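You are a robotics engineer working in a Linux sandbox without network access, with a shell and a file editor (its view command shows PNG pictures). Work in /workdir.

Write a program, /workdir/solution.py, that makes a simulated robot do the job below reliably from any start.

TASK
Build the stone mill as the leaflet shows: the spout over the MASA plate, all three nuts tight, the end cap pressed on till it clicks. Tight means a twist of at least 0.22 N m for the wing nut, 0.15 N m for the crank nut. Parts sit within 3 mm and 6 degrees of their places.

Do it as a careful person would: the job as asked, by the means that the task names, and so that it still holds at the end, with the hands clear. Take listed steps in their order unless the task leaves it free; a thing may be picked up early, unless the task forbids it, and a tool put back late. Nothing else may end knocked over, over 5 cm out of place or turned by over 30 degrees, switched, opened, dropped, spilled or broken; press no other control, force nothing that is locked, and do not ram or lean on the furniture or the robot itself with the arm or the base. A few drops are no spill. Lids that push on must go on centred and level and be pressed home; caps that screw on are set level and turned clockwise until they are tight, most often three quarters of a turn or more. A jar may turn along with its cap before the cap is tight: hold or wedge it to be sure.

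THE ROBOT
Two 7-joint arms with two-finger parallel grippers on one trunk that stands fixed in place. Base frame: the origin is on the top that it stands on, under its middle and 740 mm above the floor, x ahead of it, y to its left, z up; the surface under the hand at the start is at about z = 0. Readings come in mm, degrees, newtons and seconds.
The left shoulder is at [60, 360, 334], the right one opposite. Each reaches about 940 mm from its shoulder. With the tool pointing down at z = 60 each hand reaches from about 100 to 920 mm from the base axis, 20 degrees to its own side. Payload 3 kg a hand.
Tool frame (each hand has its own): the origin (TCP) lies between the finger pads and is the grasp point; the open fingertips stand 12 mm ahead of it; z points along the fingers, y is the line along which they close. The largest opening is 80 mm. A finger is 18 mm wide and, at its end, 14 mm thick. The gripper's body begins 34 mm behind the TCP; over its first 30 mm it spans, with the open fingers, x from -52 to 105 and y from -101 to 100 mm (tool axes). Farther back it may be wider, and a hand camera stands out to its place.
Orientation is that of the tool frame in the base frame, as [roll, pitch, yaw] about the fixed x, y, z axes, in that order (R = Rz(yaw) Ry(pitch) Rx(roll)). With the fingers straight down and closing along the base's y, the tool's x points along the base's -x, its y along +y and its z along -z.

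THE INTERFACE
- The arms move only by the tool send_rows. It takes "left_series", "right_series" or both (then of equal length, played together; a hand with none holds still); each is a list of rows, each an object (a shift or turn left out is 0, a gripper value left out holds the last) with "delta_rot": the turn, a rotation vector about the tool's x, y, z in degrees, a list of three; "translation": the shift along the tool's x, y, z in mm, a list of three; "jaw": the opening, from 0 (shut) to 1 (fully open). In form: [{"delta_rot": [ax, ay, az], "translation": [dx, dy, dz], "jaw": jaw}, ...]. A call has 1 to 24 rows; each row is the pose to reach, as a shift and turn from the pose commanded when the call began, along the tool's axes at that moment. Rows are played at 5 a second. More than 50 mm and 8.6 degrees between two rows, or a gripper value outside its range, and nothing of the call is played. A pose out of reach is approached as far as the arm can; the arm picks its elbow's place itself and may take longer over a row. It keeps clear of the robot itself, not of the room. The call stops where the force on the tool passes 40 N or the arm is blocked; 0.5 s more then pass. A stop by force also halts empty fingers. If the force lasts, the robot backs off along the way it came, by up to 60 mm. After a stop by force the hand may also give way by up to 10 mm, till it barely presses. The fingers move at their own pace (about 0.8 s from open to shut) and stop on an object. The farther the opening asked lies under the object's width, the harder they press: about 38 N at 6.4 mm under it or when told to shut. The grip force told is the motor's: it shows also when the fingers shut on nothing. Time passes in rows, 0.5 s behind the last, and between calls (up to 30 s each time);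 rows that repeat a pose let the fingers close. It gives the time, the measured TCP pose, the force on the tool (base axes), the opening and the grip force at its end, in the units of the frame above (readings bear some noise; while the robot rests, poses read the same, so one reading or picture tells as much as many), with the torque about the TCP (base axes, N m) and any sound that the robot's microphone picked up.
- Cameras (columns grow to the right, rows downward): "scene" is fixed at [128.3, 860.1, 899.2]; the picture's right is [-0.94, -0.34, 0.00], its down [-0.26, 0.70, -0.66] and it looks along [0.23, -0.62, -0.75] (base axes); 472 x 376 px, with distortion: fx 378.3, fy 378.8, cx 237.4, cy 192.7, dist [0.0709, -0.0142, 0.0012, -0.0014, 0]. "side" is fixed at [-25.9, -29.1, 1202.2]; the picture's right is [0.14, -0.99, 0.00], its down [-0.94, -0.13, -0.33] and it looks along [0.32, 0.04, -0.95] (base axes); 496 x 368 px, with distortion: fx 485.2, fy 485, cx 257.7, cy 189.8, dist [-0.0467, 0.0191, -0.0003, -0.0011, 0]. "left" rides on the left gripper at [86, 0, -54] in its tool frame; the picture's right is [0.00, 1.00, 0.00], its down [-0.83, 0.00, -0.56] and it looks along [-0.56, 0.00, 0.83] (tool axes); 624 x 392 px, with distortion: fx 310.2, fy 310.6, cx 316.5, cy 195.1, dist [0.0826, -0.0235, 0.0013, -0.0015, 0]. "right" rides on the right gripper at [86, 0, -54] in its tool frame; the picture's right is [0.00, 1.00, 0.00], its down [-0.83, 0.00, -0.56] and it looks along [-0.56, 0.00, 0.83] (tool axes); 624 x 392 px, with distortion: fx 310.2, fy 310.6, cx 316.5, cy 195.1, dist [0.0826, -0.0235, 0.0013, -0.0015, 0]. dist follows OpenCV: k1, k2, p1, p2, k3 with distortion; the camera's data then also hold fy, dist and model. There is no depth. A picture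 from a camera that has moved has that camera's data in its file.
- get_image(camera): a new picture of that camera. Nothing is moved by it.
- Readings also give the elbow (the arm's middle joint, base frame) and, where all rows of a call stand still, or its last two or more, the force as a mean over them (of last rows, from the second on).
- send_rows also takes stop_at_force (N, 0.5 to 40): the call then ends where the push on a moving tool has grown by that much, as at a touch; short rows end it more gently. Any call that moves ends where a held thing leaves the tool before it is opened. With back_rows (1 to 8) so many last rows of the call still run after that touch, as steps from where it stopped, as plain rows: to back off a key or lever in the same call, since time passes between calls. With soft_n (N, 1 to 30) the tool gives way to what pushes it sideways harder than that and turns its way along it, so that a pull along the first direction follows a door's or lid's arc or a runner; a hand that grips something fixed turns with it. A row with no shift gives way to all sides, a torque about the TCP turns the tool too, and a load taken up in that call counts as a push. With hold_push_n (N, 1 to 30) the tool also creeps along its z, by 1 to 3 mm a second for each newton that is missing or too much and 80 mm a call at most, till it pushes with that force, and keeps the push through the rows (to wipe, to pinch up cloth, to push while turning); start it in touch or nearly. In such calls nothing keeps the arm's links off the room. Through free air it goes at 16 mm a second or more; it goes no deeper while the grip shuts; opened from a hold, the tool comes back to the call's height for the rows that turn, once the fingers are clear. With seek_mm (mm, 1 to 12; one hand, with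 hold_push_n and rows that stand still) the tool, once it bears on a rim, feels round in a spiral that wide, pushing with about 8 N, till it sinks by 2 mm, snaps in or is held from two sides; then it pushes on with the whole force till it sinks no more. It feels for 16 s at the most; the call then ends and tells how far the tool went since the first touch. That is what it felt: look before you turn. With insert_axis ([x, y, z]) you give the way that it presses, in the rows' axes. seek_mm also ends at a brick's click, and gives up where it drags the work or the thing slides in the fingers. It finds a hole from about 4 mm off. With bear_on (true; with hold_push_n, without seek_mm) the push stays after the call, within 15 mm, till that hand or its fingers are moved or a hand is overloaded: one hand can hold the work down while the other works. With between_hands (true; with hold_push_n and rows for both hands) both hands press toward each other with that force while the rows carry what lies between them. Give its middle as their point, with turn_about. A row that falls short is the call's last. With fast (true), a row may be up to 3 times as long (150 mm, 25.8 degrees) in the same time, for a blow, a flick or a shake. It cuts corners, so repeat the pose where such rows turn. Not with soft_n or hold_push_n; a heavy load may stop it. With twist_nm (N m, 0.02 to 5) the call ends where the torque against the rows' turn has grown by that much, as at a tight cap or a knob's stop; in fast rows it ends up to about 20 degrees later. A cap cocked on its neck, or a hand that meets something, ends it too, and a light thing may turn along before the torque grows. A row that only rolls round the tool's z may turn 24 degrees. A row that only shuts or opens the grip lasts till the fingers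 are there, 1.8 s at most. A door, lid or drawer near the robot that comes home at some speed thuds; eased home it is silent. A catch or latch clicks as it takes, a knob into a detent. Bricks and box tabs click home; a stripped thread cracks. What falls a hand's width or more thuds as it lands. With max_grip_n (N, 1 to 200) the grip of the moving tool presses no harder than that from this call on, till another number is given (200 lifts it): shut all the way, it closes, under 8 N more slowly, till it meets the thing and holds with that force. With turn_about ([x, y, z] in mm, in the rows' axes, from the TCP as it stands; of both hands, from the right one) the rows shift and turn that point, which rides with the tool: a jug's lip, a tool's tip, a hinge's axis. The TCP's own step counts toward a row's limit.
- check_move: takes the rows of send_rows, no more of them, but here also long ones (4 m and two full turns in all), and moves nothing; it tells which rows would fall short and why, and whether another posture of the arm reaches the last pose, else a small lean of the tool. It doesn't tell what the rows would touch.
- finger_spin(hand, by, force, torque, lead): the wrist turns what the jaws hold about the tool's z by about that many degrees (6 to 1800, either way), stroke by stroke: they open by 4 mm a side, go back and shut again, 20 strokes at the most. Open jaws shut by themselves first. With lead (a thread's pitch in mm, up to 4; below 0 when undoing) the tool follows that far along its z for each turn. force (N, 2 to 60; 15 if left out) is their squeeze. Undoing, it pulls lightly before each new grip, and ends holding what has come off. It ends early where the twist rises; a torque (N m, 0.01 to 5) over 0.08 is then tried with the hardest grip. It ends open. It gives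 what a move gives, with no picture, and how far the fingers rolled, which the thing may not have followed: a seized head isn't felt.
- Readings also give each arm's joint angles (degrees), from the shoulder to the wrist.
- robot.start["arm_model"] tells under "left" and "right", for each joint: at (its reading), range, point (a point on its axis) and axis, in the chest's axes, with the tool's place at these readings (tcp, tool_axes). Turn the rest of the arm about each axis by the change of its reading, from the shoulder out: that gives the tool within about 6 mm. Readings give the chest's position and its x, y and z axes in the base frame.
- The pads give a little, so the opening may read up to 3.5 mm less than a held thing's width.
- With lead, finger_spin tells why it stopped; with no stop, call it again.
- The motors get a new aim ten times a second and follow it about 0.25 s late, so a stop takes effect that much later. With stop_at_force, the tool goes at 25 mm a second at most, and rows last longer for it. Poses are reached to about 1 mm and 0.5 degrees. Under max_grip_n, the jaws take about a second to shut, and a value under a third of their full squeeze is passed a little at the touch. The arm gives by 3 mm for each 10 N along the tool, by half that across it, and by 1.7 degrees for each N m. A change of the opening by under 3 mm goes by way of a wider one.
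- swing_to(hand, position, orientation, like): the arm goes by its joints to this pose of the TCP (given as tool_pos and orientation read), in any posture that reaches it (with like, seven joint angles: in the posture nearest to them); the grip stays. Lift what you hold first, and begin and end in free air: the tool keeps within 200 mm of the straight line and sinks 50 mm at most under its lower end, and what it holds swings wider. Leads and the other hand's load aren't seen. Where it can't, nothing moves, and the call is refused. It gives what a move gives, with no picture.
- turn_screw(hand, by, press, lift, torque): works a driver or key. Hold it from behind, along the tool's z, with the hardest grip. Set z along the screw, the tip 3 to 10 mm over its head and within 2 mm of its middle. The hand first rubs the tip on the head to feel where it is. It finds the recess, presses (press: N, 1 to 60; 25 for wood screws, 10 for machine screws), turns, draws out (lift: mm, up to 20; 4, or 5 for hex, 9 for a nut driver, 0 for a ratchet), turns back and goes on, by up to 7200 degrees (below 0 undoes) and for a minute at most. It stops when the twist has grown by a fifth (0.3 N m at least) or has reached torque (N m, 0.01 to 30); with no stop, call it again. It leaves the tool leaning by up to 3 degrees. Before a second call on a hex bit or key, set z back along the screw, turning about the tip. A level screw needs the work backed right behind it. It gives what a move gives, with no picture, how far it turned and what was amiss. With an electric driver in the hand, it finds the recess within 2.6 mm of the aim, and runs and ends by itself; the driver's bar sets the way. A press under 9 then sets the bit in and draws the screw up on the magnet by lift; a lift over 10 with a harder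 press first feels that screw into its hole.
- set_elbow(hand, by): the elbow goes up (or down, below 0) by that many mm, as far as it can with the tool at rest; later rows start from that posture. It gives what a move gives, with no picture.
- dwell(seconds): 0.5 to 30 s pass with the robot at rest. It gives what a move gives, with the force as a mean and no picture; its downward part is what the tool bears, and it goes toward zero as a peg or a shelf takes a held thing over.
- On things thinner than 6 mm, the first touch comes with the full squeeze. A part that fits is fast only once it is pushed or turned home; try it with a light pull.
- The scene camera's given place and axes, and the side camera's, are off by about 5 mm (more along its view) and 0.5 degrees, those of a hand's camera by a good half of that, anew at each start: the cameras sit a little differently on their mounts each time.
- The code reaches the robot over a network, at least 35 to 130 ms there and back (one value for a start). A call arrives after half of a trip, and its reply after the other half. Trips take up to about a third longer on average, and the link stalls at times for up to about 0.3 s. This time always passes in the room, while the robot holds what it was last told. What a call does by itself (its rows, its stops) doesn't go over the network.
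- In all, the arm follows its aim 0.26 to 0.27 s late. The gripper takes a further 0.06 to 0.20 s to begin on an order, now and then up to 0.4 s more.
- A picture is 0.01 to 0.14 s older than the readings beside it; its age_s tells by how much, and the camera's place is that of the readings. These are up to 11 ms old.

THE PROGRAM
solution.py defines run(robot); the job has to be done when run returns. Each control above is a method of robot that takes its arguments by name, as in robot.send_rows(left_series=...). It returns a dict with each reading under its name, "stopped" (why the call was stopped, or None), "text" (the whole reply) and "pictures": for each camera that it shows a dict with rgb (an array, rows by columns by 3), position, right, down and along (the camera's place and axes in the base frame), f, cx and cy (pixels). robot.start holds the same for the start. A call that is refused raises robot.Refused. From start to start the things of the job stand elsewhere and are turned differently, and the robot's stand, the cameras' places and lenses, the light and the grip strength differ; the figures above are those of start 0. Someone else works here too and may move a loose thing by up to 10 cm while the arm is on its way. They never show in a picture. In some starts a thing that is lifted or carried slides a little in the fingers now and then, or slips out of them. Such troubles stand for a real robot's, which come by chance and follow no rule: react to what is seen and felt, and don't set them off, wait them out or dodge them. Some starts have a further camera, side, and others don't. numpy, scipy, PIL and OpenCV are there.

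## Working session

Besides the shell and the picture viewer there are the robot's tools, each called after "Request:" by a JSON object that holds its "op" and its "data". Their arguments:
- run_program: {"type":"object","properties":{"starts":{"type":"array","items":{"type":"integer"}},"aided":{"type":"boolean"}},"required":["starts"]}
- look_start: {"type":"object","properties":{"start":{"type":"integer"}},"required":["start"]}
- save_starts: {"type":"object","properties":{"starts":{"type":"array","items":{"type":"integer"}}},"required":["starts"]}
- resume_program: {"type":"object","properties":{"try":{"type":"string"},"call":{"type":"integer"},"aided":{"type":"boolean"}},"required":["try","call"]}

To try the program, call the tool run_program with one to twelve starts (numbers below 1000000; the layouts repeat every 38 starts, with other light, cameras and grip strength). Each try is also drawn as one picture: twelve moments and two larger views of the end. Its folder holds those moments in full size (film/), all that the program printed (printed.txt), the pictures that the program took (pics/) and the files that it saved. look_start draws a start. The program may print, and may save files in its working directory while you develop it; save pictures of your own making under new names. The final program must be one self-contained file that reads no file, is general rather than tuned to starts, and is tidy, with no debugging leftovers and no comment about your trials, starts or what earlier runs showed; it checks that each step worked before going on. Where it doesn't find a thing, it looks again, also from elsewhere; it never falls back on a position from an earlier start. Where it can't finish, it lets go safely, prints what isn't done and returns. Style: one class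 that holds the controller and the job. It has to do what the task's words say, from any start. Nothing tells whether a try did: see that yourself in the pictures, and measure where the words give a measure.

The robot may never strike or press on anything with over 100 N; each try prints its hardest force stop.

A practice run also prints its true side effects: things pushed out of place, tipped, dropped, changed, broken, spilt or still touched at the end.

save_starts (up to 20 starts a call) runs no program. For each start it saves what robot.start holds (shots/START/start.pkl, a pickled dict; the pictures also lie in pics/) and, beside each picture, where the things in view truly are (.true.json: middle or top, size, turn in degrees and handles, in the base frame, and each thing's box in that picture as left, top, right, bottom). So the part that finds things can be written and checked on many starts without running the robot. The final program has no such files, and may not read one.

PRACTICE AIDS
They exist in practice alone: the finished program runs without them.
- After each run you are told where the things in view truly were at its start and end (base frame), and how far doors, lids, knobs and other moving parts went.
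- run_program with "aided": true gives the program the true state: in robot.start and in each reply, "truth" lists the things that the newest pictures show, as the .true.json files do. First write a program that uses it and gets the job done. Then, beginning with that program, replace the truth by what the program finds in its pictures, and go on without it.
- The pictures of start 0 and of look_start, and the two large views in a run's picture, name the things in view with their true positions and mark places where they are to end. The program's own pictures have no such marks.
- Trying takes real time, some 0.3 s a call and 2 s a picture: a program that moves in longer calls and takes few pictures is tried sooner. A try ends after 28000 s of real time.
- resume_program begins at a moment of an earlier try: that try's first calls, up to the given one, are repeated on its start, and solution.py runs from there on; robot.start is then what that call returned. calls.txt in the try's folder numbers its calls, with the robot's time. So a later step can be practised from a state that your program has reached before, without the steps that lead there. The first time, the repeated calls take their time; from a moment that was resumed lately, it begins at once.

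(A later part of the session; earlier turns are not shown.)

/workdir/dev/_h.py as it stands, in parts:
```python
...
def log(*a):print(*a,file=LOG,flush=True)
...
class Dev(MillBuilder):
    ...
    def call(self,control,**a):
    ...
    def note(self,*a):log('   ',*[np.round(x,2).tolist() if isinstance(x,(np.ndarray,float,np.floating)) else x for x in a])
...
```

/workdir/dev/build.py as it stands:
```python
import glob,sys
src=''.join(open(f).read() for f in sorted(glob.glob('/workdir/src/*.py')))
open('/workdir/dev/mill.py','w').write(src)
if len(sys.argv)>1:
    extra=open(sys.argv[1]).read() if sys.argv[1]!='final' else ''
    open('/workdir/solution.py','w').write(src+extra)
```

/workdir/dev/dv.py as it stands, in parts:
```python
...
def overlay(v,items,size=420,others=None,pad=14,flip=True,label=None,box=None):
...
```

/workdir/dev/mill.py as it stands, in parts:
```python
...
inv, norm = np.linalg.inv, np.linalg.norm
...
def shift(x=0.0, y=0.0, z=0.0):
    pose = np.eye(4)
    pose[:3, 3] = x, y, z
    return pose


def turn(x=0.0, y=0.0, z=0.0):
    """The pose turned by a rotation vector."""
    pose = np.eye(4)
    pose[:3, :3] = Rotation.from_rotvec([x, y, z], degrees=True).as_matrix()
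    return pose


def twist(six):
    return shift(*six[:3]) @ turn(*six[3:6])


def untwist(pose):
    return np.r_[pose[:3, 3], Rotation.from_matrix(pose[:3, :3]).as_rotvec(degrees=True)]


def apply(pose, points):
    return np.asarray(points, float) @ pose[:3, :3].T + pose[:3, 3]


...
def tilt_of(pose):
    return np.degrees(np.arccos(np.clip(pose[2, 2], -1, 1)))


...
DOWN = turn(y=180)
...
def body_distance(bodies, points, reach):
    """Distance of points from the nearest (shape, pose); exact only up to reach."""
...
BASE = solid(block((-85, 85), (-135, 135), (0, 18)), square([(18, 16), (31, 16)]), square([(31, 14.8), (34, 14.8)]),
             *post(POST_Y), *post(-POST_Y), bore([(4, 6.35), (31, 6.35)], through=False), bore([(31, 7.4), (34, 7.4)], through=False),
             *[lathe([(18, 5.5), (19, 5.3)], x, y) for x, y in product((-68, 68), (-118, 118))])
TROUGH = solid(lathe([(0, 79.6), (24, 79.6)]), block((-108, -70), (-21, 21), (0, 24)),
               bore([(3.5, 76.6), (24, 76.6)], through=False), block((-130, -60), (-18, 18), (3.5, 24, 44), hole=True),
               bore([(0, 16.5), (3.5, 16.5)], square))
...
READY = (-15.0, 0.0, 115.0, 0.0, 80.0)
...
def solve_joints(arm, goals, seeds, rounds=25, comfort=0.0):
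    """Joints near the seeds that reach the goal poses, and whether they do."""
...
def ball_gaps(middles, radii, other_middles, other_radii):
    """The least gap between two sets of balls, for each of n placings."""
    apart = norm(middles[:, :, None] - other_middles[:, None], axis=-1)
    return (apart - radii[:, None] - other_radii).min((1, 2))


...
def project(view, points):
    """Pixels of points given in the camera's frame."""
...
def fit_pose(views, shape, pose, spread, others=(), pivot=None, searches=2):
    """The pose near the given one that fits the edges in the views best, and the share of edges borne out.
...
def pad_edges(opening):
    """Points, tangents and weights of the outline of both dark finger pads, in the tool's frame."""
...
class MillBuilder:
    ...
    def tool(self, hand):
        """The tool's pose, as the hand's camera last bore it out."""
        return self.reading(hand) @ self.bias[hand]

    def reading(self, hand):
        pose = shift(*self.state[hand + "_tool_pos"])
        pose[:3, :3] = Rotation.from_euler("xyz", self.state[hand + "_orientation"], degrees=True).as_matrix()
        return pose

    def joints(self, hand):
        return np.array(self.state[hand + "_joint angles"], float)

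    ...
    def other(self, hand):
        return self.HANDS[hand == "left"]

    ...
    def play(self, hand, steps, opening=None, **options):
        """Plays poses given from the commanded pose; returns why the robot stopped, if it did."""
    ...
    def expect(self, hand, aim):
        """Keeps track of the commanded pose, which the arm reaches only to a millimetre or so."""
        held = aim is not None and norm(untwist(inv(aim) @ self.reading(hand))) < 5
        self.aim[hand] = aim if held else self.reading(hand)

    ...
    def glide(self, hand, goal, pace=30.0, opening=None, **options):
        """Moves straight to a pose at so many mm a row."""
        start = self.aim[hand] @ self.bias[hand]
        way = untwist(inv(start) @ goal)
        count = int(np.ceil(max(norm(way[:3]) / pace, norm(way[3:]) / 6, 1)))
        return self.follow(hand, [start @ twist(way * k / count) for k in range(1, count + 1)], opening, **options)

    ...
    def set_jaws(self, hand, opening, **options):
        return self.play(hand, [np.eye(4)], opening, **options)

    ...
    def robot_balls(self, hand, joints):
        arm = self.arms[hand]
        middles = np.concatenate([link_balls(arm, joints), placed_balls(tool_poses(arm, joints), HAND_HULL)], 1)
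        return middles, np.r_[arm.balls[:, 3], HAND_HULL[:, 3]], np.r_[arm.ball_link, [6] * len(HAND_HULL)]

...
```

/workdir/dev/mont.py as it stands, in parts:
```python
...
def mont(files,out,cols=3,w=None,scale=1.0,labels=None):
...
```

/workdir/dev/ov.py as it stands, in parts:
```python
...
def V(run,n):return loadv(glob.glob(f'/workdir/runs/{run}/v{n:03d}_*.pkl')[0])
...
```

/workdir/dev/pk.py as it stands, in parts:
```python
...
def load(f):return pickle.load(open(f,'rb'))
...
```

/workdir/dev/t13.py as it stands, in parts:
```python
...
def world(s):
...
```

```bash
cd /workdir/dev; export OMP_NUM_THREADS=1 OPENBLAS_NUM_THREADS=1; cat > t26.py <<'E'
from ov import *
ims=[]
for n in (3,68):
    v=V('016_start10',n)
    P,t,w=pad_edges(v.opening);px=project(v,apply(inv(v.camera)@v.tool,P))
    for side in (px[:len(px)//2],px[len(px)//2:]):
        c=side.mean(0);k=7;M=np.array([[-k,0,230+k*c[0]],[0,-k,230+k*c[1]]])
        im=cv2.warpAffine(np.ascontiguousarray(v.rgb[:,:,::-1]),M,(460,460),flags=cv2.INTER_CUBIC)
        for p in side@M[:,:2].T+M[:,2]:cv2.circle(im,(int(p[0]),int(p[1])),1,(0,255,0),-1)
        ims.append(im)
for n in (3,7):
    v=V('016_start10',n);ck=pickle.load(open('/workdir/runs/016_start10/ck_cheat.pkl','rb'));v.camera=v.told@ck['mount'][v.hand]
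    ims.append(overlay(v,[(BASE,ck['base'])],460))
mont(ims,'/workdir/v/a.png',3)
v=V('016_start10',70);print(untwist(inv(v.told)@v.camera),untwist(inv(v.reading)@v.tool))
for n in (68,70):
    v=V('016_start10',n)
    b,s=fit_pose([v],BASE,v.base,(2,2,2,.5,.5,.5),[(TROUGH,v.tool@v.load['left'][1])],shift(*v.tool[:3,3]),2);print(untwist(inv(v.base)@b),s)
E
python3 t26.py
```

```text
[ 0.3   1.98 -3.47  0.22  0.17  0.04] [-0.02 -0.81 -0.78 -0.15  0.1   0.04]
[-1.21  0.91  0.93  0.   -0.01  0.1 ] 0.7778573506756292
[-1.65  1.03  1.22  0.04  0.17 -0.05] 0.7190230126010236
```

View /workdir/v/a.png

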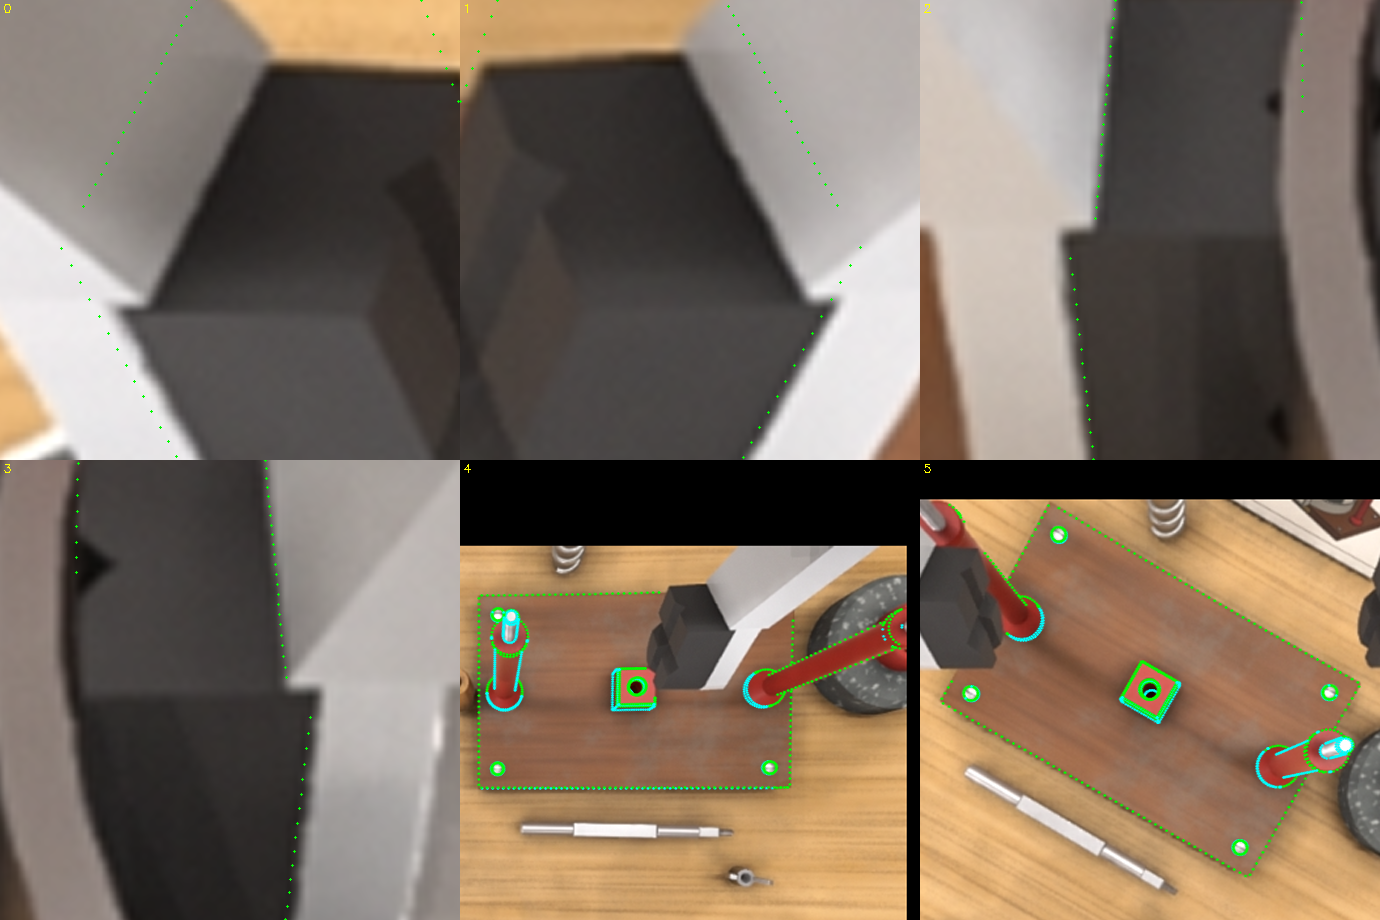

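```bash
cd /workdir/dev; export OMP_NUM_THREADS=1 OPENBLAS_NUM_THREADS=1; cat > t26.py <<'E'
from ov import *
ims=[]
L=V('016_start10',58).load['left'][1]
for n in (56,58,62,68,70):
    v=V('016_start10',n);P0=v.tool@L
    best=max((fit_pose([v],TROUGH,v.tool@twist(np.random.default_rng(k).normal(size=6)*(k>0)*np.array([1,.3,1,1,2,1]))@L,(2,1,2,2,4,2),pivot=v.tool,searches=2) for k in range(6)),key=lambda f:f[1])
    print(n,untwist(inv(v.tool)@best[0]@inv(L)),best[1],best[0][:3,3]-P0[:3,3],best[0][2,3],tilt_of(best[0]))
    if n in(56,68):ims+=[overlay(v,[(TROUGH,P0)],650),overlay(v,[(TROUGH,best[0])],650)]
mont(ims,'/workdir/v/a.png',2)
E
python3 t26.py
```

```text
56 [ 0.71  1.09 -0.75  0.3   0.14  0.84] 0.5605175586099727 [1.57 1.48 1.16] 1.1628759741014214 0.3322579334527987
58 [ 0.3   1.2  -1.19  0.02  0.1   1.34] 0.5556581347978565 [1.85 1.67 1.23] 61.095706175467214 0.2573778666072248
62 [ 0.38  1.23 -1.22 -0.11  0.14  1.3 ] 0.5574701445085256 [1.92 1.68 1.07] 61.88893218042715 0.17381116118914444
68 [ 0.4   1.4  -0.3  -0.12 -1.55  2.3 ] 0.5869382230829292 [3.13 1.4  0.1 ] 48.74761692715174 1.5365715295471905
70 [ 0.44  1.37 -0.32 -0.13 -1.62  2.24] 0.5674544173894936 [3.04 1.4  0.21] 40.12215753477652 0.849525186053087
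```

View /workdir/v/a.png

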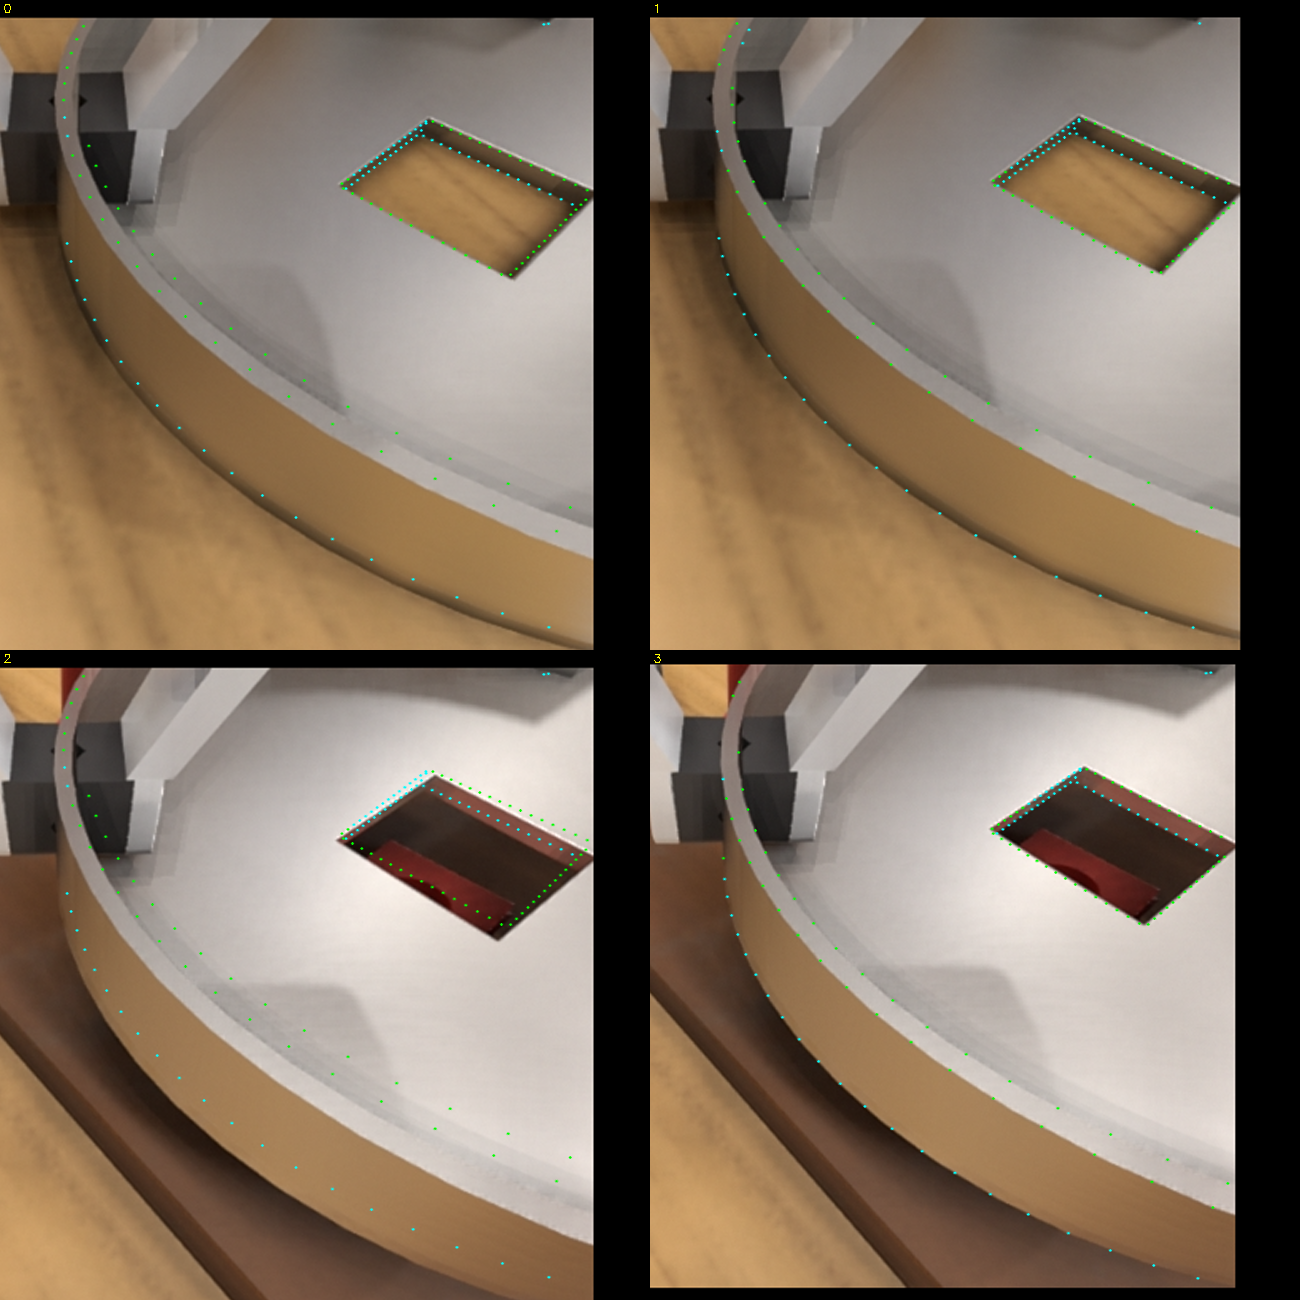

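```bash
cd /workdir; grep -h "out of reach" runs/01*/log.txt | sed 's/head pan tilt: \[[^]]*\]//' | sed 's/F\[.*g[0-9.]* //' | cut -c1-420 | awk '!s[substr($0,index($0,"out of"),200)]++' | head; grep -B3 -m1 "REFUSED" runs/016_start6/log.txt | cut -c1-200; grep -c REFUSED runs/0*/log.txt | grep -v ":0"
```

```text
  #47 114.1 send_ r n21 [-17.1 -85.4  24.4][ 10.2   5.8 -24.1]  -> [214.0, 347.9, 119.1] [-179.8, -27.9, 118.5]  right hand out of reach, approached as far as the arm can: row 21 (row 21: the arm would meet the robot's body; short by 3.0 mm and 1.0 degrees) right joints allow a turn about the tool's z of: [0.0, -10.0]
  #102 242.8 send_ l n3 [ 6.  -0.7 30.2][-0.  -0.8  0. ]  -> [243.5, -382.8, 53.8] [-179.9, 21.8, 60.3]  left hand out of reach, approached as far as the arm can: row 1 (row 1: the arm would meet the robot's body; short by 7.0 mm and 0.0 degrees) left joints allow a turn about the tool's z of: [120.0, 0.0]
  #103 244.0 send_ l n24 [ 9.5 -0.8 34. ][-0.  -0.7  0. ] {'stop_at_force': 3} -> [243.6, -382.8, 53.4] [-179.9, 21.8, 60.3]  left hand out of reach, approached as far as the arm can: row 3 (row 3: the arm would meet the robot's body; short by 3.0 mm and 0.0 degrees) left joints allow a turn about the tool's z of: [120.0, 0.0]
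  #105 245.8 send_ l n5 [-22.2   0.1 -55.7][-0.  0.  0.]  -> [243.4, -382.6, 54.5] [-179.9, 21.8, 60.3]  left hand out of reach, approached as far as the arm can: row 1 (row 1: the arm would meet the robot's body; short by 10.0 mm and 0.0 degrees) left joints allow a turn about the tool's z of: [120.0, 0.0]
  #51 119.9 send_ l n24 [ 99.1 -95.1 162.1][ 2.9  2.2 10.8]  -> [301.6, -340.9, 154.4] [-177.6, 22.0, 142.9]  left hand out of reach, approached as far as the arm can: row 22 (row 22: the arm would meet the other arm; short by 9.0 mm and 1.0 degrees) head pan, tilt: [7.7, 64.2]
  #52 120.8 send_ l n15 [ 63.9 -44.   83.2][0.5 0.2 7.4]  -> [301.6, -340.9, 154.5] [-177.6, 22.0, 142.9]  left hand out of reach, approached as far as the arm can: row 1 (row 1: the arm would meet the other arm; short by 8.0 mm and 0.0 degrees) head pan, tilt: [7.7, 64.2]
  #48 111.6 swing l like[ 14.  -32.1  41.  128.4 -17.1  66.   41. ] q[ 13.8 -32.3  40.9 128.5 -16.7  65.8  40.5] -> [350.1, 4.0, 475.7] [154.9, 28.8, 156.3] F[0.5, 0.1, -1.5] M[0.0, 0.05, 0.01] o11.9 
  #49 112.6 swing l like[ 11.7 -33.6  42.4 127.3 -17.6  66.7  53. ] q[ 11.6 -33.8  42.4 127.4 -17.4  66.4  52.5] -> [351.9, 5.4, 491.0] [160.3, 35.7, 169.3] F[0.9, 0.8, -1.3] M[0.01, 0.01, 0.03] o11.9
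  #50 114.8 swing l like[ 49.6  18.3  17.7 104.3 -27.   39.8  55.7] q[ 49.6  18.3  17.7 104.5 -27.4  39.6  56.2] -> [363.0, -267.1, 312.3] [-176.3, 24.0, 153.1] F[-0.7, -0.9, -1.3] M[0.01, 0.0, -0.02]
  REFUSED swing_to it found no way there; nothing moved
runs/009_start17/log.txt:1
runs/009_start4/log.txt:2
runs/009_start9/log.txt:2
runs/012_start1/log.txt:3
runs/012_start4/log.txt:1
runs/013_start1/log.txt:3
runs/013_start4/log.txt:2
runs/015_start1/log.txt:2
runs/016_start6/log.txt:5
```

```bash
cd /workdir; for f in 009_start17 009_start4 009_start9 012_start1 012_start4 013_start1 013_start4 015_start1; do echo == $f; grep -B1 -A1 "REFUSED" runs/$f/log.txt | sed 's/F\[.*g[0-9.]* //; s/head pan.*//; s/  */ /g' | cut -c1-230 | head -9; done
```

```text
== 009_start17
 #62 139.5 swing l -> [451.9, -95.2, 201.5] [179.5, -5.4, -169.7] 
 REFUSED swing_to it found no way there; nothing moved
 #63 142.4 send_ l n11 [309.3 -69.7 125.2][-1.6 12.8 10.2] -> [156.6, -221.1, 107.6] [-179.8, -18.2, -179.9] left hand out of reach, approached as far as the arm can: row 11 (row 11: the arm would meet the robot's body; short by 5
== 009_start4
 #31 85.0 swing l -> [261.7, 794.1, 468.1] [179.9, 0.1, -117.7] 
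 REFUSED swing_to it found no way there; nothing moved
 #32 89.1 send_ r n12 [-95. 104. -84.5][ 5.7 -5.3 -0.1] -> [384.7, -273.3, 363.2] [-174.8, -29.0, -179.6] right joints allow a turn about the tool's z of: [180.0, -230.0]
--
 #59 151.5 swing l -> [304.9, 672.5, 592.8] [-172.7, 21.9, -123.4] 
 REFUSED swing_to it found no way there; nothing moved
 #60 155.5 send_ l n12 [ 66.5 -306.4 104.1][ 0.4 13.2 24.3] -> [549.7, 467.1, 509.2] [-179.6, 10.0, -149.7] left joints allow a turn about the tool's z of: [230.0, -110.0]
== 009_start9
 #42 108.2 swing r -> [172.9, -43.6, 332.8] [-179.9, -17.9, -120.2] 
 REFUSED swing_to it found no way there; nothing moved
 #43 111.5 send_ r n12 [ 7.2 -62.9 135.6][17.8 20.9 5. ] -> [203.1, -117.4, 206.6] [-157.1, -37.7, -130.2] right joints allow a turn about the tool's z of: [100.0, -220.0]
--
 #62 145.0 swing r -> [453.8, -341.5, 434.8] [179.9, -18.6, -149.8] 
 REFUSED swing_to it found no way there; nothing moved
 #63 148.3 send_ r n12 [-18.3 36.1 181.8][-23.5 19.8 -1.9] -> [400.9, -329.6, 256.7] [152.8, -37.1, -142.8] right joints allow a turn about the tool's z of: [140.0, -180.0]
== 012_start1
 #42 99.2 swing r like[ 55.3 50.4 11.2 44.9 5.5 100.5 64.6] q[ 53.8 51.1 14.8 44.1 2.9 101. 65.7] -> [367.2, 286.2, 307.2] [-172.0, -19.3, 177.9] 
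 REFUSED swing_to it found no way there; nothing moved
 #43 104.9 send_ r n21 [ 67.6 112.4 124.6][-7.2 -1.1 -1.8] -> [263.0, 384.0, 196.5] [-179.9, -18.2, -180.0] right joints allow a turn about the tool's z of: [0.0, -290.0]
--
 #61 139.5 swing r like[ 21.9 17.9 21.9 98. -15.4 82.1 -3.8] q[ 22.1 17.8 21.6 98.3 -15.4 82. -3.8] -> [517.9, -1.6, 303.6] [-173.3, -17.2, -129.0] 
 REFUSED swing_to it found no way there; nothing moved
 #62 145.8 send_ r n24 [-75.9 246.2 74.7][ 3.9 -1.2 -27.1] -> [362.0, 181.5, 183.3] [-178.1, -18.0, -100.5] right joints allow a turn about the tool's z of: [130.0, -220.0]
 REFUSED swing_to it found no way there; nothing moved
 #63 150.2 send_ r n18 [-42.5 90. 33.4][ 1.3 0.1 -9.9] -> [279.0, 225.3, 137.1] [-179.9, -18.1, -90.2] right joints allow a turn about the tool's z of: [0.0, -220.0]
== 012_start4
 #46 109.1 swing r like[ 22.1 69.1 65.8 87.7 -68.4 46.1 -171.8] q[ 22.9 67.5 64.1 87.7 -66.3 45.1 -172.5] -> [296.5, 359.7, 146.1] [-178.8, -22.1, 93.4] 
 REFUSED swing_to it found no way there; nothing moved
 #47 114.1 send_ r n21 [-17.1 -85.4 24.4][ 10.2 5.8 -24.1] -> [214.0, 347.9, 119.1] [-179.8, -27.9, 118.5] right hand out of reach, approached as far as the arm can: row 21 (row 21: the arm would meet the robot's body; short by 3.
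== 013_start1
 #99 236.7 swing l like[ 39.4 42.9 28.6 93.9 -16.5 42.5 -31.6] q[ 39.2 42.8 28.7 94.2 -16.5 42.1 -31.7] -> [359.4, -281.0, 131.5] [-178.0, 9.6, 76.5] 
 REFUSED swing_to it found no way there; nothing moved
 #100 241.6 send_ l n21 [-113. -86.9 99.5][ 2.4 -12.2 16.2] -> [243.9, -381.6, 56.7] [-179.9, 21.8, 60.3] left joints allow a turn about the tool's z of: [120.0, 0.0]
--
 #117 286.4 swing r like[ 52.6 34.9 4.3 92.8 3.5 60.3 -98.4] q[ 53.3 34.7 3.3 93.1 4.2 60.1 -98.8] -> [415.5, 197.1, 161.0] [172.9, 6.4, -27.7] 
 REFUSED swing_to it found no way there; nothing moved
 #118 291.9 send_ r n24 [-100.3 -48.7 60.4][ 2.9 5.8 -34.8] -> [340.6, 282.2, 106.9] [178.8, 3.2, 7.4] right joints allow a turn about the tool's z of: [170.0, -110.0]
 REFUSED swing_to it found no way there; nothing moved
 #119 295.5 send_ r n12 [-40.8 -43.4 28.8][ 0.8 3.2 -17.8] -> [291.8, 320.8, 80.0] [-179.9, -0.1, 25.5] right joints allow a turn about the tool's z of: [0.0, -100.0]
== 013_start4
 #42 104.3 swing r like[37.1 30.3 7.9 80.1 10.7 76.7 31.8] q[36.3 30.5 9.1 79.9 10. 76.9 32.3] -> [525.9, 140.1, 300.1] [171.9, -13.7, -169.8] 
 REFUSED swing_to it found no way there; nothing moved
 #43 109.9 send_ r n24 [128.2 198.6 195. ][ 1.8 11.6 7. ] -> [325.0, 330.9, 170.7] [175.6, -25.7, -175.9] right joints allow a turn about the tool's z of: [70.0, -280.0]
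 REFUSED swing_to it found no way there; nothing moved
 #44 113.7 send_ r n9 [60.9 41.1 91.5][2.4 4.2 3.8] -> [227.8, 370.9, 117.9] [180.0, -30.2, -179.7] right joints allow a turn about the tool's z of: [0.0, -300.0]
== 015_start1
 #115 271.9 swing r like[ 61. 25.9 -7.5 86.2 -1.5 74.2 -132.4] q[ 62. 25.8 -8.7 86.3 -1.2 73.9 -132.5] -> [453.3, 175.6, 302.1] [172.4, 0.4, 6.8] 
 REFUSED swing_to it found no way there; nothing moved
 #116 278.2 send_ r n24 [-119.1 -176.3 177.6][ 6.5 1.9 -16.6] -> [314.6, 310.3, 104.1] [178.9, 0.0, 23.6] 
 REFUSED swing_to it found no way there; nothing moved
 #117 283.8 send_ r n24 [-15.3 -18.3 25.2][ 1.1 -0. -1.8] -> [294.3, 321.2, 78.1] [-179.9, -0.2, 25.4] 
```

```bash
cd /workdir/dev; export OMP_NUM_THREADS=1 OPENBLAS_NUM_THREADS=1; cat t13.py; cat > t27.py <<'E'
from t13 import *
def P(p,o):
    T=shift(*p);T[:3,:3]=Rotation.from_euler('xyz',o,degrees=True).as_matrix();return T
b=world(6)
for h in b.HANDS:b.state[h+'_joint angles']=np.r_[-65,READY,0]
cases=[('stuck arm','left',[49.6,18.3,17.7,104.5,-27.4,39.6,56.2],[301.6,-340.9,154.4],[-177.6,22,142.9]),
('ok swing','left',[49.6,18.3,17.7,104.5,-27.4,39.6,56.2],[363,-267.1,312.3],[-176.3,24,153.1]),
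('ref','right',[53.8,51.1,14.8,44.1,2.9,101,65.7],[263,384,196.5],[-179.9,-18.2,-180]),
('ok','right',[53.8,51.1,14.8,44.1,2.9,101,65.7],[367.2,286.2,307.2],[-172,-19.3,177.9]),
('ref','right',[22.1,17.8,21.6,98.3,-15.4,82,-3.8],[279,225.3,137.1],[-179.9,-18.1,-90.2]),
('ok','right',[22.9,67.5,64.1,87.7,-66.3,45.1,-172.5],[296.5,359.7,146.1],[-178.8,-22.1,93.4]),
('stuck body','right',[22.9,67.5,64.1,87.7,-66.3,45.1,-172.5],[214,347.9,119.1],[-179.8,-27.9,118.5]),
('ok','left',[39.2,42.8,28.7,94.2,-16.5,42.1,-31.7],[359.4,-281,131.5],[-178,9.6,76.5]),
('stuck body','left',[39.2,42.8,28.7,94.2,-16.5,42.1,-31.7],[243.5,-382.8,53.8],[-179.9,21.8,60.3]),
('ref','right',[53.3,34.7,3.3,93.1,4.2,60.1,-98.8],[291.8,320.8,80],[-179.9,-.1,25.5]),
('ref','right',[36.3,30.5,9.1,79.9,10,76.9,32.3],[227.8,370.9,117.9],[180,-30.2,-179.7]),
]
for n,h,q,p,o in cases:
    arm=b.arms[h];q=solve_joints(arm,P(p,o)[None],np.array([q],float),40)[0]
    m,r,l=b.robot_balls(h,q);om,orr,ol=b.robot_balls(b.other(h),b.joints(b.other(h))[None])
    f=lambda k:[round(float((body_distance([B],m[0,k],300)-r[k]).min())) for B in b.stand]
    print(n,h,p,'links:pole,pedL,pedR',f((l>1)&(l<6)),'hand',f(l==6),'other',ball_gaps(m[:,l<6],r[l<6],om,orr).round(),ball_gaps(m[:,l==6],r[l==6],om,orr).round(),q[0].round())
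E
python3 build.py; python3 t27.py
```

```text
from dv import *
NM={'masa trough':'trough','mill spindle':'spindle','corn hopper':'hopper','mill bridge':'bridge','bearing bush':'bush','mill crank':'crank','crank grip':'grip'}
ORDER=['trough','bed stone','spindle','runner stone','feed worm','hopper','bridge','bush','first wing nut','second wing nut','crank','crank nut','grip','end cap']
def world(s):
    b=MillBuilder(Record(start=pickle.load(open(f'/workdir/shots/{s}/start.pkl','rb'))))
    T={t['name']:t for t in truth(s)};sp=T['mill spindle']['centre']
    d=T.get('narrow divider')
    if d:bx,by=d['centre'][0]-30,d['centre'][1]+506
    else:bx,by={1:(335,30),5:(335,30),17:(385,80),23:(385,180),28:(385,180),29:(385,-20),31:(385,380)}[s]
    b.base=shift(bx,by);b.wall=bx+360;b.fixtures['base']=(BASE,b.base)
    L=T.get('stone mill leaflet');b.fixtures['leaflet']=(LEAFLET,shift(*L['centre'][:2])@turn(z=L['yaw']+90) if L else shift(bx+250,by))
    b.fixtures['div']=(solid(block((-96,96),(-55,2),(0,88)),lathe([(0,102),(52,60)],190,-194),lathe([(0,90),(58,60)],-60,-179)),shift(bx+30,by-506))
    for n,sh,P in tposes(s):
        n=NM.get(n,n)
        if n=='wing nut':n='second wing nut' if b.parts['first wing nut'].pose is not None else 'first wing nut'
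        b.parts[n]=b.new_part(n);b.parts[n].pose=P
    for k,p in enumerate(b.missing()):p.pose=shift(bx-60,by+560-40*k)@p.kind.rest;print(s,'missing',p.name)
    for h in b.HANDS:b.state[h+'_joint angles']=[-65,-15,0,115,0,80,-45]
    return b
if __name__=='__main__':
  for s in map(int,sys.argv[1:]):
    b=world(s);o=[];t0=time.time()
    p=b.parts['spindle'];t=time.time();tr=b.plan_relay(p,b.seat_stations(p,b.step_for(p)));o.append(f'pre {tr.cost:.0f} {time.time()-t:.0f}s')
    if np.isfinite(tr.cost):p.pose=tr.pose
    for n in ORDER:
        if n not in b.parts:o.append(n+':none');continue
        p=b.parts[n];st=b.step_for(p);t=time.time();txt=''
        try:
            for k in range(3):
                tr=b.plan_transfer(p,st);T=tr.pose@tr.grasp.pose
                lean=np.degrees(np.arcsin(T[2,0])) if tilt_of(T@DOWN)<89 else 90*np.sign(T[2,0])
                txt+=f"{'>' if k else ''}{tr.hand[0]}{lean:.0f}{'b' if T[0,2]<-.3 and abs(lean)>40 else ''}({tr.cost:.0f})"
                p.pose=tr.pose
                if tr.final:break
                p.relays+=1
        except Trouble as e:txt+='FAIL '+str(e)[:16];p.pose=st.poses[0]
        p.pose=raised(p.pose,-st.short);p.seated=True;o.append(f'{n.replace(" stone","").replace(" ","")[:7]} {txt}'+(f' {time.time()-t:.0f}s' if time.time()-t>8 else ''))
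    print(s,b.base[:2,3].astype(int),f'{time.time()-t0:.0f}s',' | '.join(o),flush=True)
stuck arm left [301.6, -340.9, 154.4] links:pole,pedL,pedR [160, 259, 96] hand [280, 950, 74] other [35.] [21.] [ 58.  40.  16.  95. -39.  32.  61.]
ok swing left [363, -267.1, 312.3] links:pole,pedL,pedR [197, 384, 214] hand [334, 950, 176] other [120.] [86.] [ 50.  18.  18. 104. -28.  40.  56.]
ref right [263, 384, 196.5] links:pole,pedL,pedR [124, 129, 233] hand [351, 63, 950] other [21.] [20.] [63. 59. 16. 48.  3. 80. 71.]
ok right [367.2, 286.2, 307.2] links:pole,pedL,pedR [176, 293, 243] hand [421, 207, 950] other [144.] [114.] [ 54.  51.  15.  44.   3. 101.  66.]
ref right [279, 225.3, 137.1] links:pole,pedL,pedR [200, 107, 257] hand [238, 74, 950] other [23.] [39.] [ 45.  41.  32.  92. -27.  72.  -3.]
ok right [296.5, 359.7, 146.1] links:pole,pedL,pedR [250, 139, 225] hand [317, 72, 950] other [72.] [38.] [  23.   68.   64.   88.  -66.   45. -172.]
stuck body right [214, 347.9, 119.1] links:pole,pedL,pedR [195, 129, 219] hand [245, 29, 950] other [77.] [42.] [  20.   74.   68.   96.  -68.   39. -193.]
ok left [359.4, -281, 131.5] links:pole,pedL,pedR [230, 255, 164] hand [297, 950, 121] other [86.] [118.] [ 39.  43.  29.  94. -17.  42. -32.]
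stuck body left [243.5, -382.8, 53.8] links:pole,pedL,pedR [187, 231, 56] hand [286, 950, 32] other [22.] [64.] [ 48.  61.  33.  82. -20.  30. -41.]
ref right [291.8, 320.8, 80] links:pole,pedL,pedR [138, 58, 246] hand [309, 73, 950] other [-3.] [57.] [  63.   49.   11.   84.  -11.   48. -128.]
ref right [227.8, 370.9, 117.9] links:pole,pedL,pedR [131, 86, 230] hand [305, 46, 950] other [-2.] [51.] [61. 61. 17. 57. 14. 74. 65.]
```

```bash
cd /workdir; cat dev/mk.sh; cat > dev/h9.py <<'E'
def run(robot):
    b=Dev(robot);h='right';I=np.eye(4)
    def P(steps,opening=None,**o):
        T=b.reading(h);t=b.state['t']
        try:b.play(h,steps,opening,**o)
        except robot.Refused as e:return
        b.note('moved',untwist(inv(T)@b.reading(h)),b.state['t']-t)
    circ=lambda n,r:[shift(r*np.cos(k*.8),r*np.sin(k*.8)) for k in range(n)]
    P([I]*8,hold_push_n=3,insert_axis=[1,0,0])
    P([shift(0,r*1.) for r in range(8)],hold_push_n=3,insert_axis=[.7,0,.7])
    P([I]*8,hold_push_n=5)
    P([I]*8,hold_push_n=8)
    P([I]*8,hold_push_n=3,stop_at_force=8)
    P([I]*8,hold_push_n=3,soft_n=2)
    # spin timing
    b.set_jaws(h,15)
    P([turn(z=22.5*(i+1)) for i in range(8)],hold_push_n=3,twist_nm=.3)
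    t=b.state['t']
    rows=[dict(jaw=.6)]+[dict(delta_rot=[0,0,-22.5*(i+1)]) for i in range(8)]+[dict(delta_rot=[0,0,-180],jaw=15/80)]
    rows=[{'translation':[0,0,0],'delta_rot':[0,0,0],**r} for r in rows]
    b.call('send_rows',right_series=rows);b.expect(h,None);log('dt',b.state['t']-t)
    P([turn(z=60*(i+1)) for i in range(3)],fast=True)
    P([turn(z=-25.7*(i+1)) for i in range(7)],fast=True)
    b.set_jaws(h,0)
    T=b.reading(h);G=T.copy();G[:3,3]=(340,-120,30) if 0 else (T[0,3],T[1,3],T[2,3])
    log(robot.start.keys())
    tr=robot.start['truth'];log([(t['name'],t['centre']) for t in tr])
    pts=np.array([t['centre'][:2] for t in tr])
    best=max(((x,y) for x in range(250,520,10) for y in range(-400,-100,10)),key=lambda p:norm(pts-p,axis=1).min());log(best,norm(pts-best,axis=1).min())
    b.glide(h,shift(*best,T[2,3])@DOWN);b.glide(h,shift(*best,40)@DOWN,20,stop_at_force=10);b.glide(h,shift(*best,5)@DOWN,1,stop_at_force=3)
    P([I]*8,hold_push_n=3);P(circ(16,2),hold_push_n=3);P(circ(16,2),hold_push_n=3);P(circ(16,2),hold_push_n=2)
    P([shift(z=-3)]);P([I]*4,hold_push_n=3,seek_mm=2);log(b.state['text'][-400:])
    P([shift(z=-3)]);P([I]*4,hold_push_n=10,seek_mm=1);
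    P([shift(z=-30)])
    r=robot.get_image(camera='right');log(r.keys(),str(r.get('truth'))[:400])
E
dev/mk.sh dev/h9.py
```

```text
#!/bin/bash
cd /workdir; cat dev/hook_base.py $1 > dev/_h.py; python3 dev/build.py dev/_h.py; python3 -c "import solution"; date
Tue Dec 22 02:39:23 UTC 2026
```

Request:
{"op": "run_program", "data": {"starts": [26], "aided": true}}

```text
start 26: the program crashed; ended at 28 s after 13 calls; force stops 0; side effects: none; picture: runs/017_start26/film.png
truly, at the start (base frame, mm): masa trough middle [138.0, 654.0, 12.0], turned -66.0 degrees; bed stone middle [517.0, 694.0, 15.0], turned -63.0 degrees; mill spindle middle [257.0, 397.0, 6.0], turned 87.0 degrees; runner stone middle [509.0, 105.0, 22.0], turned -88.0 degrees; feed worm middle [679.0, 126.0, 25.0], turned 120.0 degrees; corn hopper middle [216.0, 123.0, 27.0], turned -44.0 degrees; mill bridge middle [532.0, -63.0, 6.0], turned 0.0 degrees; bearing bush middle [638.0, 72.0, 11.0], turned -158.0 degrees; mill crank middle [282.0, -51.0, 37.0], turned 153.0 degrees; crank grip middle [574.0, 855.0, 28.0], turned 25.0 degrees; wing nut middle [175.0, 480.0, 11.0], turned -61.0 degrees; wing nut middle [485.0, 866.0, 11.0], turned -163.0 degrees; crank nut middle [175.0, 270.0, 8.0], turned -173.0 degrees; end cap middle [413.0, 598.0, 8.0], turned -20.0 degrees; narrow divider middle [415.0, -126.0, 48.0], turned 0.0 degrees; stone mill leaflet middle [639.0, 380.0, 133.0], turned -90.0 degrees
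truly, at the end (base frame, mm): masa trough middle [138.0, 654.0, 12.0], turned -66.0 degrees; bed stone middle [517.0, 694.0, 15.0], turned -63.0 degrees; mill spindle middle [257.0, 397.0, 6.0], turned 87.0 degrees; runner stone middle [509.0, 105.0, 22.0], turned -88.0 degrees; feed worm middle [679.0, 126.0, 25.0], turned 120.0 degrees; corn hopper middle [216.0, 123.0, 27.0], turned -44.0 degrees; mill bridge middle [532.0, -63.0, 6.0], turned 0.0 degrees; bearing bush middle [638.0, 72.0, 11.0], turned -158.0 degrees; mill crank middle [282.0, -51.0, 37.0], turned 153.0 degrees; crank grip middle [574.0, 855.0, 28.0], turned 25.0 degrees; wing nut middle [175.0, 480.0, 11.0], turned -61.0 degrees; wing nut middle [485.0, 866.0, 11.0], turned -163.0 degrees; crank nut middle [175.0, 270.0, 8.0], turned -173.0 degrees; end cap middle [413.0, 598.0, 8.0], turned -20.0 degrees; narrow divider middle [415.0, -126.0, 48.0], turned 0.0 degrees; wide divider middle [415.0, -174.0, 48.0], turned 0.0 degrees
Traceback (most recent call last):
  File "solution.py", line 1842, in run
    b.glide(h,shift(*best,T[2,3])@DOWN);b.glide(h,shift(*best,40)@DOWN,20,stop_at_force=10);b.glide(h,shift(*best,5)@DOWN,1,stop_at_force=3)
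    ~~~~~~~^^^^^^^^^^^^^^^^^^^^^^^^^^^^
  File "solution.py", line 1009, in glide
    return self.follow(hand, [start @ twist(way * k / count) for k in range(1, count + 1)], opening, **options)
           ~~~~~~~~~~~^^^^^^^^^^^^^^^^^^^^^^^^^^^^^^^^^^^^^^^^^^^^^^^^^^^^^^^^^^^^^^^^^^^^^^^^^^^^^^^^^^^^^^^^^
  File "solution.py", line 1001, in follow
    raise Trouble(f"the {hand} arm fell short of its aim")
RuntimeError: the right arm fell short of its aim
```

```bash
cd /workdir; sed 's/head pan, tilt: \[[^]]*\]//; s/  */ /g' runs/017_start26/log.txt | cut -c1-330
```

```text
 #1 2.3 send_ r n8 [0. 0. 0.][0. 0. 0.] {'hold_push_n': 3, 'insert_axis': [1, 0, 0]} -> [501.2, 64.1, 317.3] [180.0, 0.0, -179.9] F[-0.7, 0.2, 0.9] M[0.0, 0.0, 0.02] o80.1 g0.1 
 moved [8.0, 0.0, 0.2, 0.0, 0.0, -0.1] 2.3
 #2 4.5 send_ r n8 [0. 7. 0.][0. 0. 0.] {'hold_push_n': 3, 'insert_axis': [0.7, 0, 0.7]} -> [494.2, 70.7, 310.2] [180.0, 0.0, 180.0] F[1.1, 0.1, 0.4] M[0.0, -0.02, -0.01] o80.1 g0.1 
 moved [6.99, 6.61, 7.1, -0.0, -0.0, 0.1] 2.2
 #3 6.7 send_ r n8 [0. 0. 0.][0. 0. 0.] {'hold_push_n': 5} -> [494.1, 70.6, 293.8] [180.0, 0.0, 180.0] F[-0.3, 0.2, -0.1] M[-0.01, -0.02, 0.01] o80.1 g0.1 
 moved [0.1, -0.1, 16.4, 0.0, 0.0, 0.0] 2.2
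 #4 8.9 send_ r n8 [0. 0. 0.][0. 0. 0.] {'hold_push_n': 8} -> [494.2, 70.8, 266.7] [180.0, 0.0, 180.0] F[0.5, 0.3, 0.2] M[0.02, 0.01, -0.01] o80.1 g0.0 
 moved [-0.1, 0.2, 27.1, 0.0, 0.0, 0.0] 2.2
 #5 11.2 send_ r n8 [0. 0. 0.][0. 0. 0.] {'hold_push_n': 3, 'stop_at_force': 8} -> [494.3, 70.9, 257.0] [180.0, 0.0, 180.0] F[0.1, 0.6, 0.2] M[0.01, 0.0, 0.03] o80.1 g0.1 
 moved [-0.1, 0.1, 9.7, 0.0, 0.0, 0.0] 2.3
 #6 13.4 send_ r n8 [0. 0. 0.][0. 0. 0.] {'hold_push_n': 3, 'soft_n': 2} -> [494.5, 71.0, 246.4] [180.0, 0.0, 180.0] F[0.7, 0.2, -0.2] M[0.06, -0.01, -0.01] o80.1 g0.1 
 moved [-0.2, 0.1, 10.6, 0.0, 0.0, 0.0] 2.2
 #7 14.8 send_ r n1 [0. 0. 0.][0. 0. 0.] -> [494.5, 71.0, 246.5] [180.0, 0.0, -179.9] F[0.1, -0.2, -0.1] M[0.02, 0.0, -0.03] o14.6 g0.1 
 #8 17.0 send_ r n8 [0. 0. 0.][ 0. 0. 180.] {'hold_push_n': 3, 'twist_nm': 0.3} -> [492.6, 73.6, 238.6] [-180.0, -0.3, 65.7] F[-0.4, 0.0, -0.3] M[-0.04, -0.01, 0.03] o14.6 g0.1 right hand out of reach, approached as far as the arm can: row 6 (row 6: joint 7 at its end (1 is at the shoulder); short by 0.0 mm and 21.0 degrees)
 moved [1.9, 2.6, 7.9, -0.3, 0.19, 114.4] 2.2
 #9 20.6 send_ r n10 [0 0 0][ 0 0 -180] -> [494.7, 71.3, 237.7] [-180.0, 0.0, -114.1] F[-0.2, -0.6, 0.5] M[0.02, 0.01, 0.0] o14.6 g0.1 
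dt 3.6000000000000014
 REFUSED send_rows row 1 steps farther than a row can; nothing moved
 #10 23.3 send_ r n7 [0. 0. 0.][ -0. -0. -179.9] {'fast': True} -> [493.7, 71.2, 238.9] [179.8, 0.0, 65.9] F[0.0, 0.6, 0.0] M[0.03, 0.0, -0.01] o14.6 g0.0 
 moved [0.5, 0.87, -1.2, -0.0, -0.31, 180.0] 2.7
 #11 24.6 send_ r n1 [0. 0. 0.][0. 0. 0.] -> [493.8, 70.8, 238.1] [179.9, 0.0, 65.8] F[1.0, -0.7, 0.2] M[0.02, 0.0, -0.02] o0.1 g25.2 
dict_keys(['stopped', 'text', 't', 'left_tool_pos', 'left_orientation', 'left_force', 'left_moment', 'left_opening', 'left_grip_force', 'left_joint angles', 'left_elbow', 'right_tool_pos', 'right_orientation', 'right_force', 'right_moment', 'right_opening', 'right_grip_force', 'right_joint angles', 'right_elbow', 'chest position
[('masa trough', [138.0, 654.0, 12.0]), ('bed stone', [517.0, 694.0, 15.0]), ('mill spindle', [257.0, 397.0, 6.0]), ('runner stone', [509.0, 105.0, 22.0]), ('feed worm', [679.0, 126.0, 25.0]), ('corn hopper', [216.0, 123.0, 27.0]), ('mill bridge', [532.0, -63.0, 6.0]), ('bearing bush', [638.0, 72.0, 11.0]), ('mill crank', [282.0
(250, -400) 319.845275094068
 #12 28.1 send_ r n20 [-530.2 -30. -0.4][ -0. 0. -114.2] -> [383.4, -142.3, 238.5] [179.7, 0.1, 117.3] F[1.2, -0.9, -0.5] M[0.0, -0.01, -0.02] o0.1 g25.1 right hand out of reach, approached as far as the arm can: row 10 (row 10: joint 2, 7 at its end (1 is at the shoulder); short by 24.0 mm and 5.0 degrees)
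```

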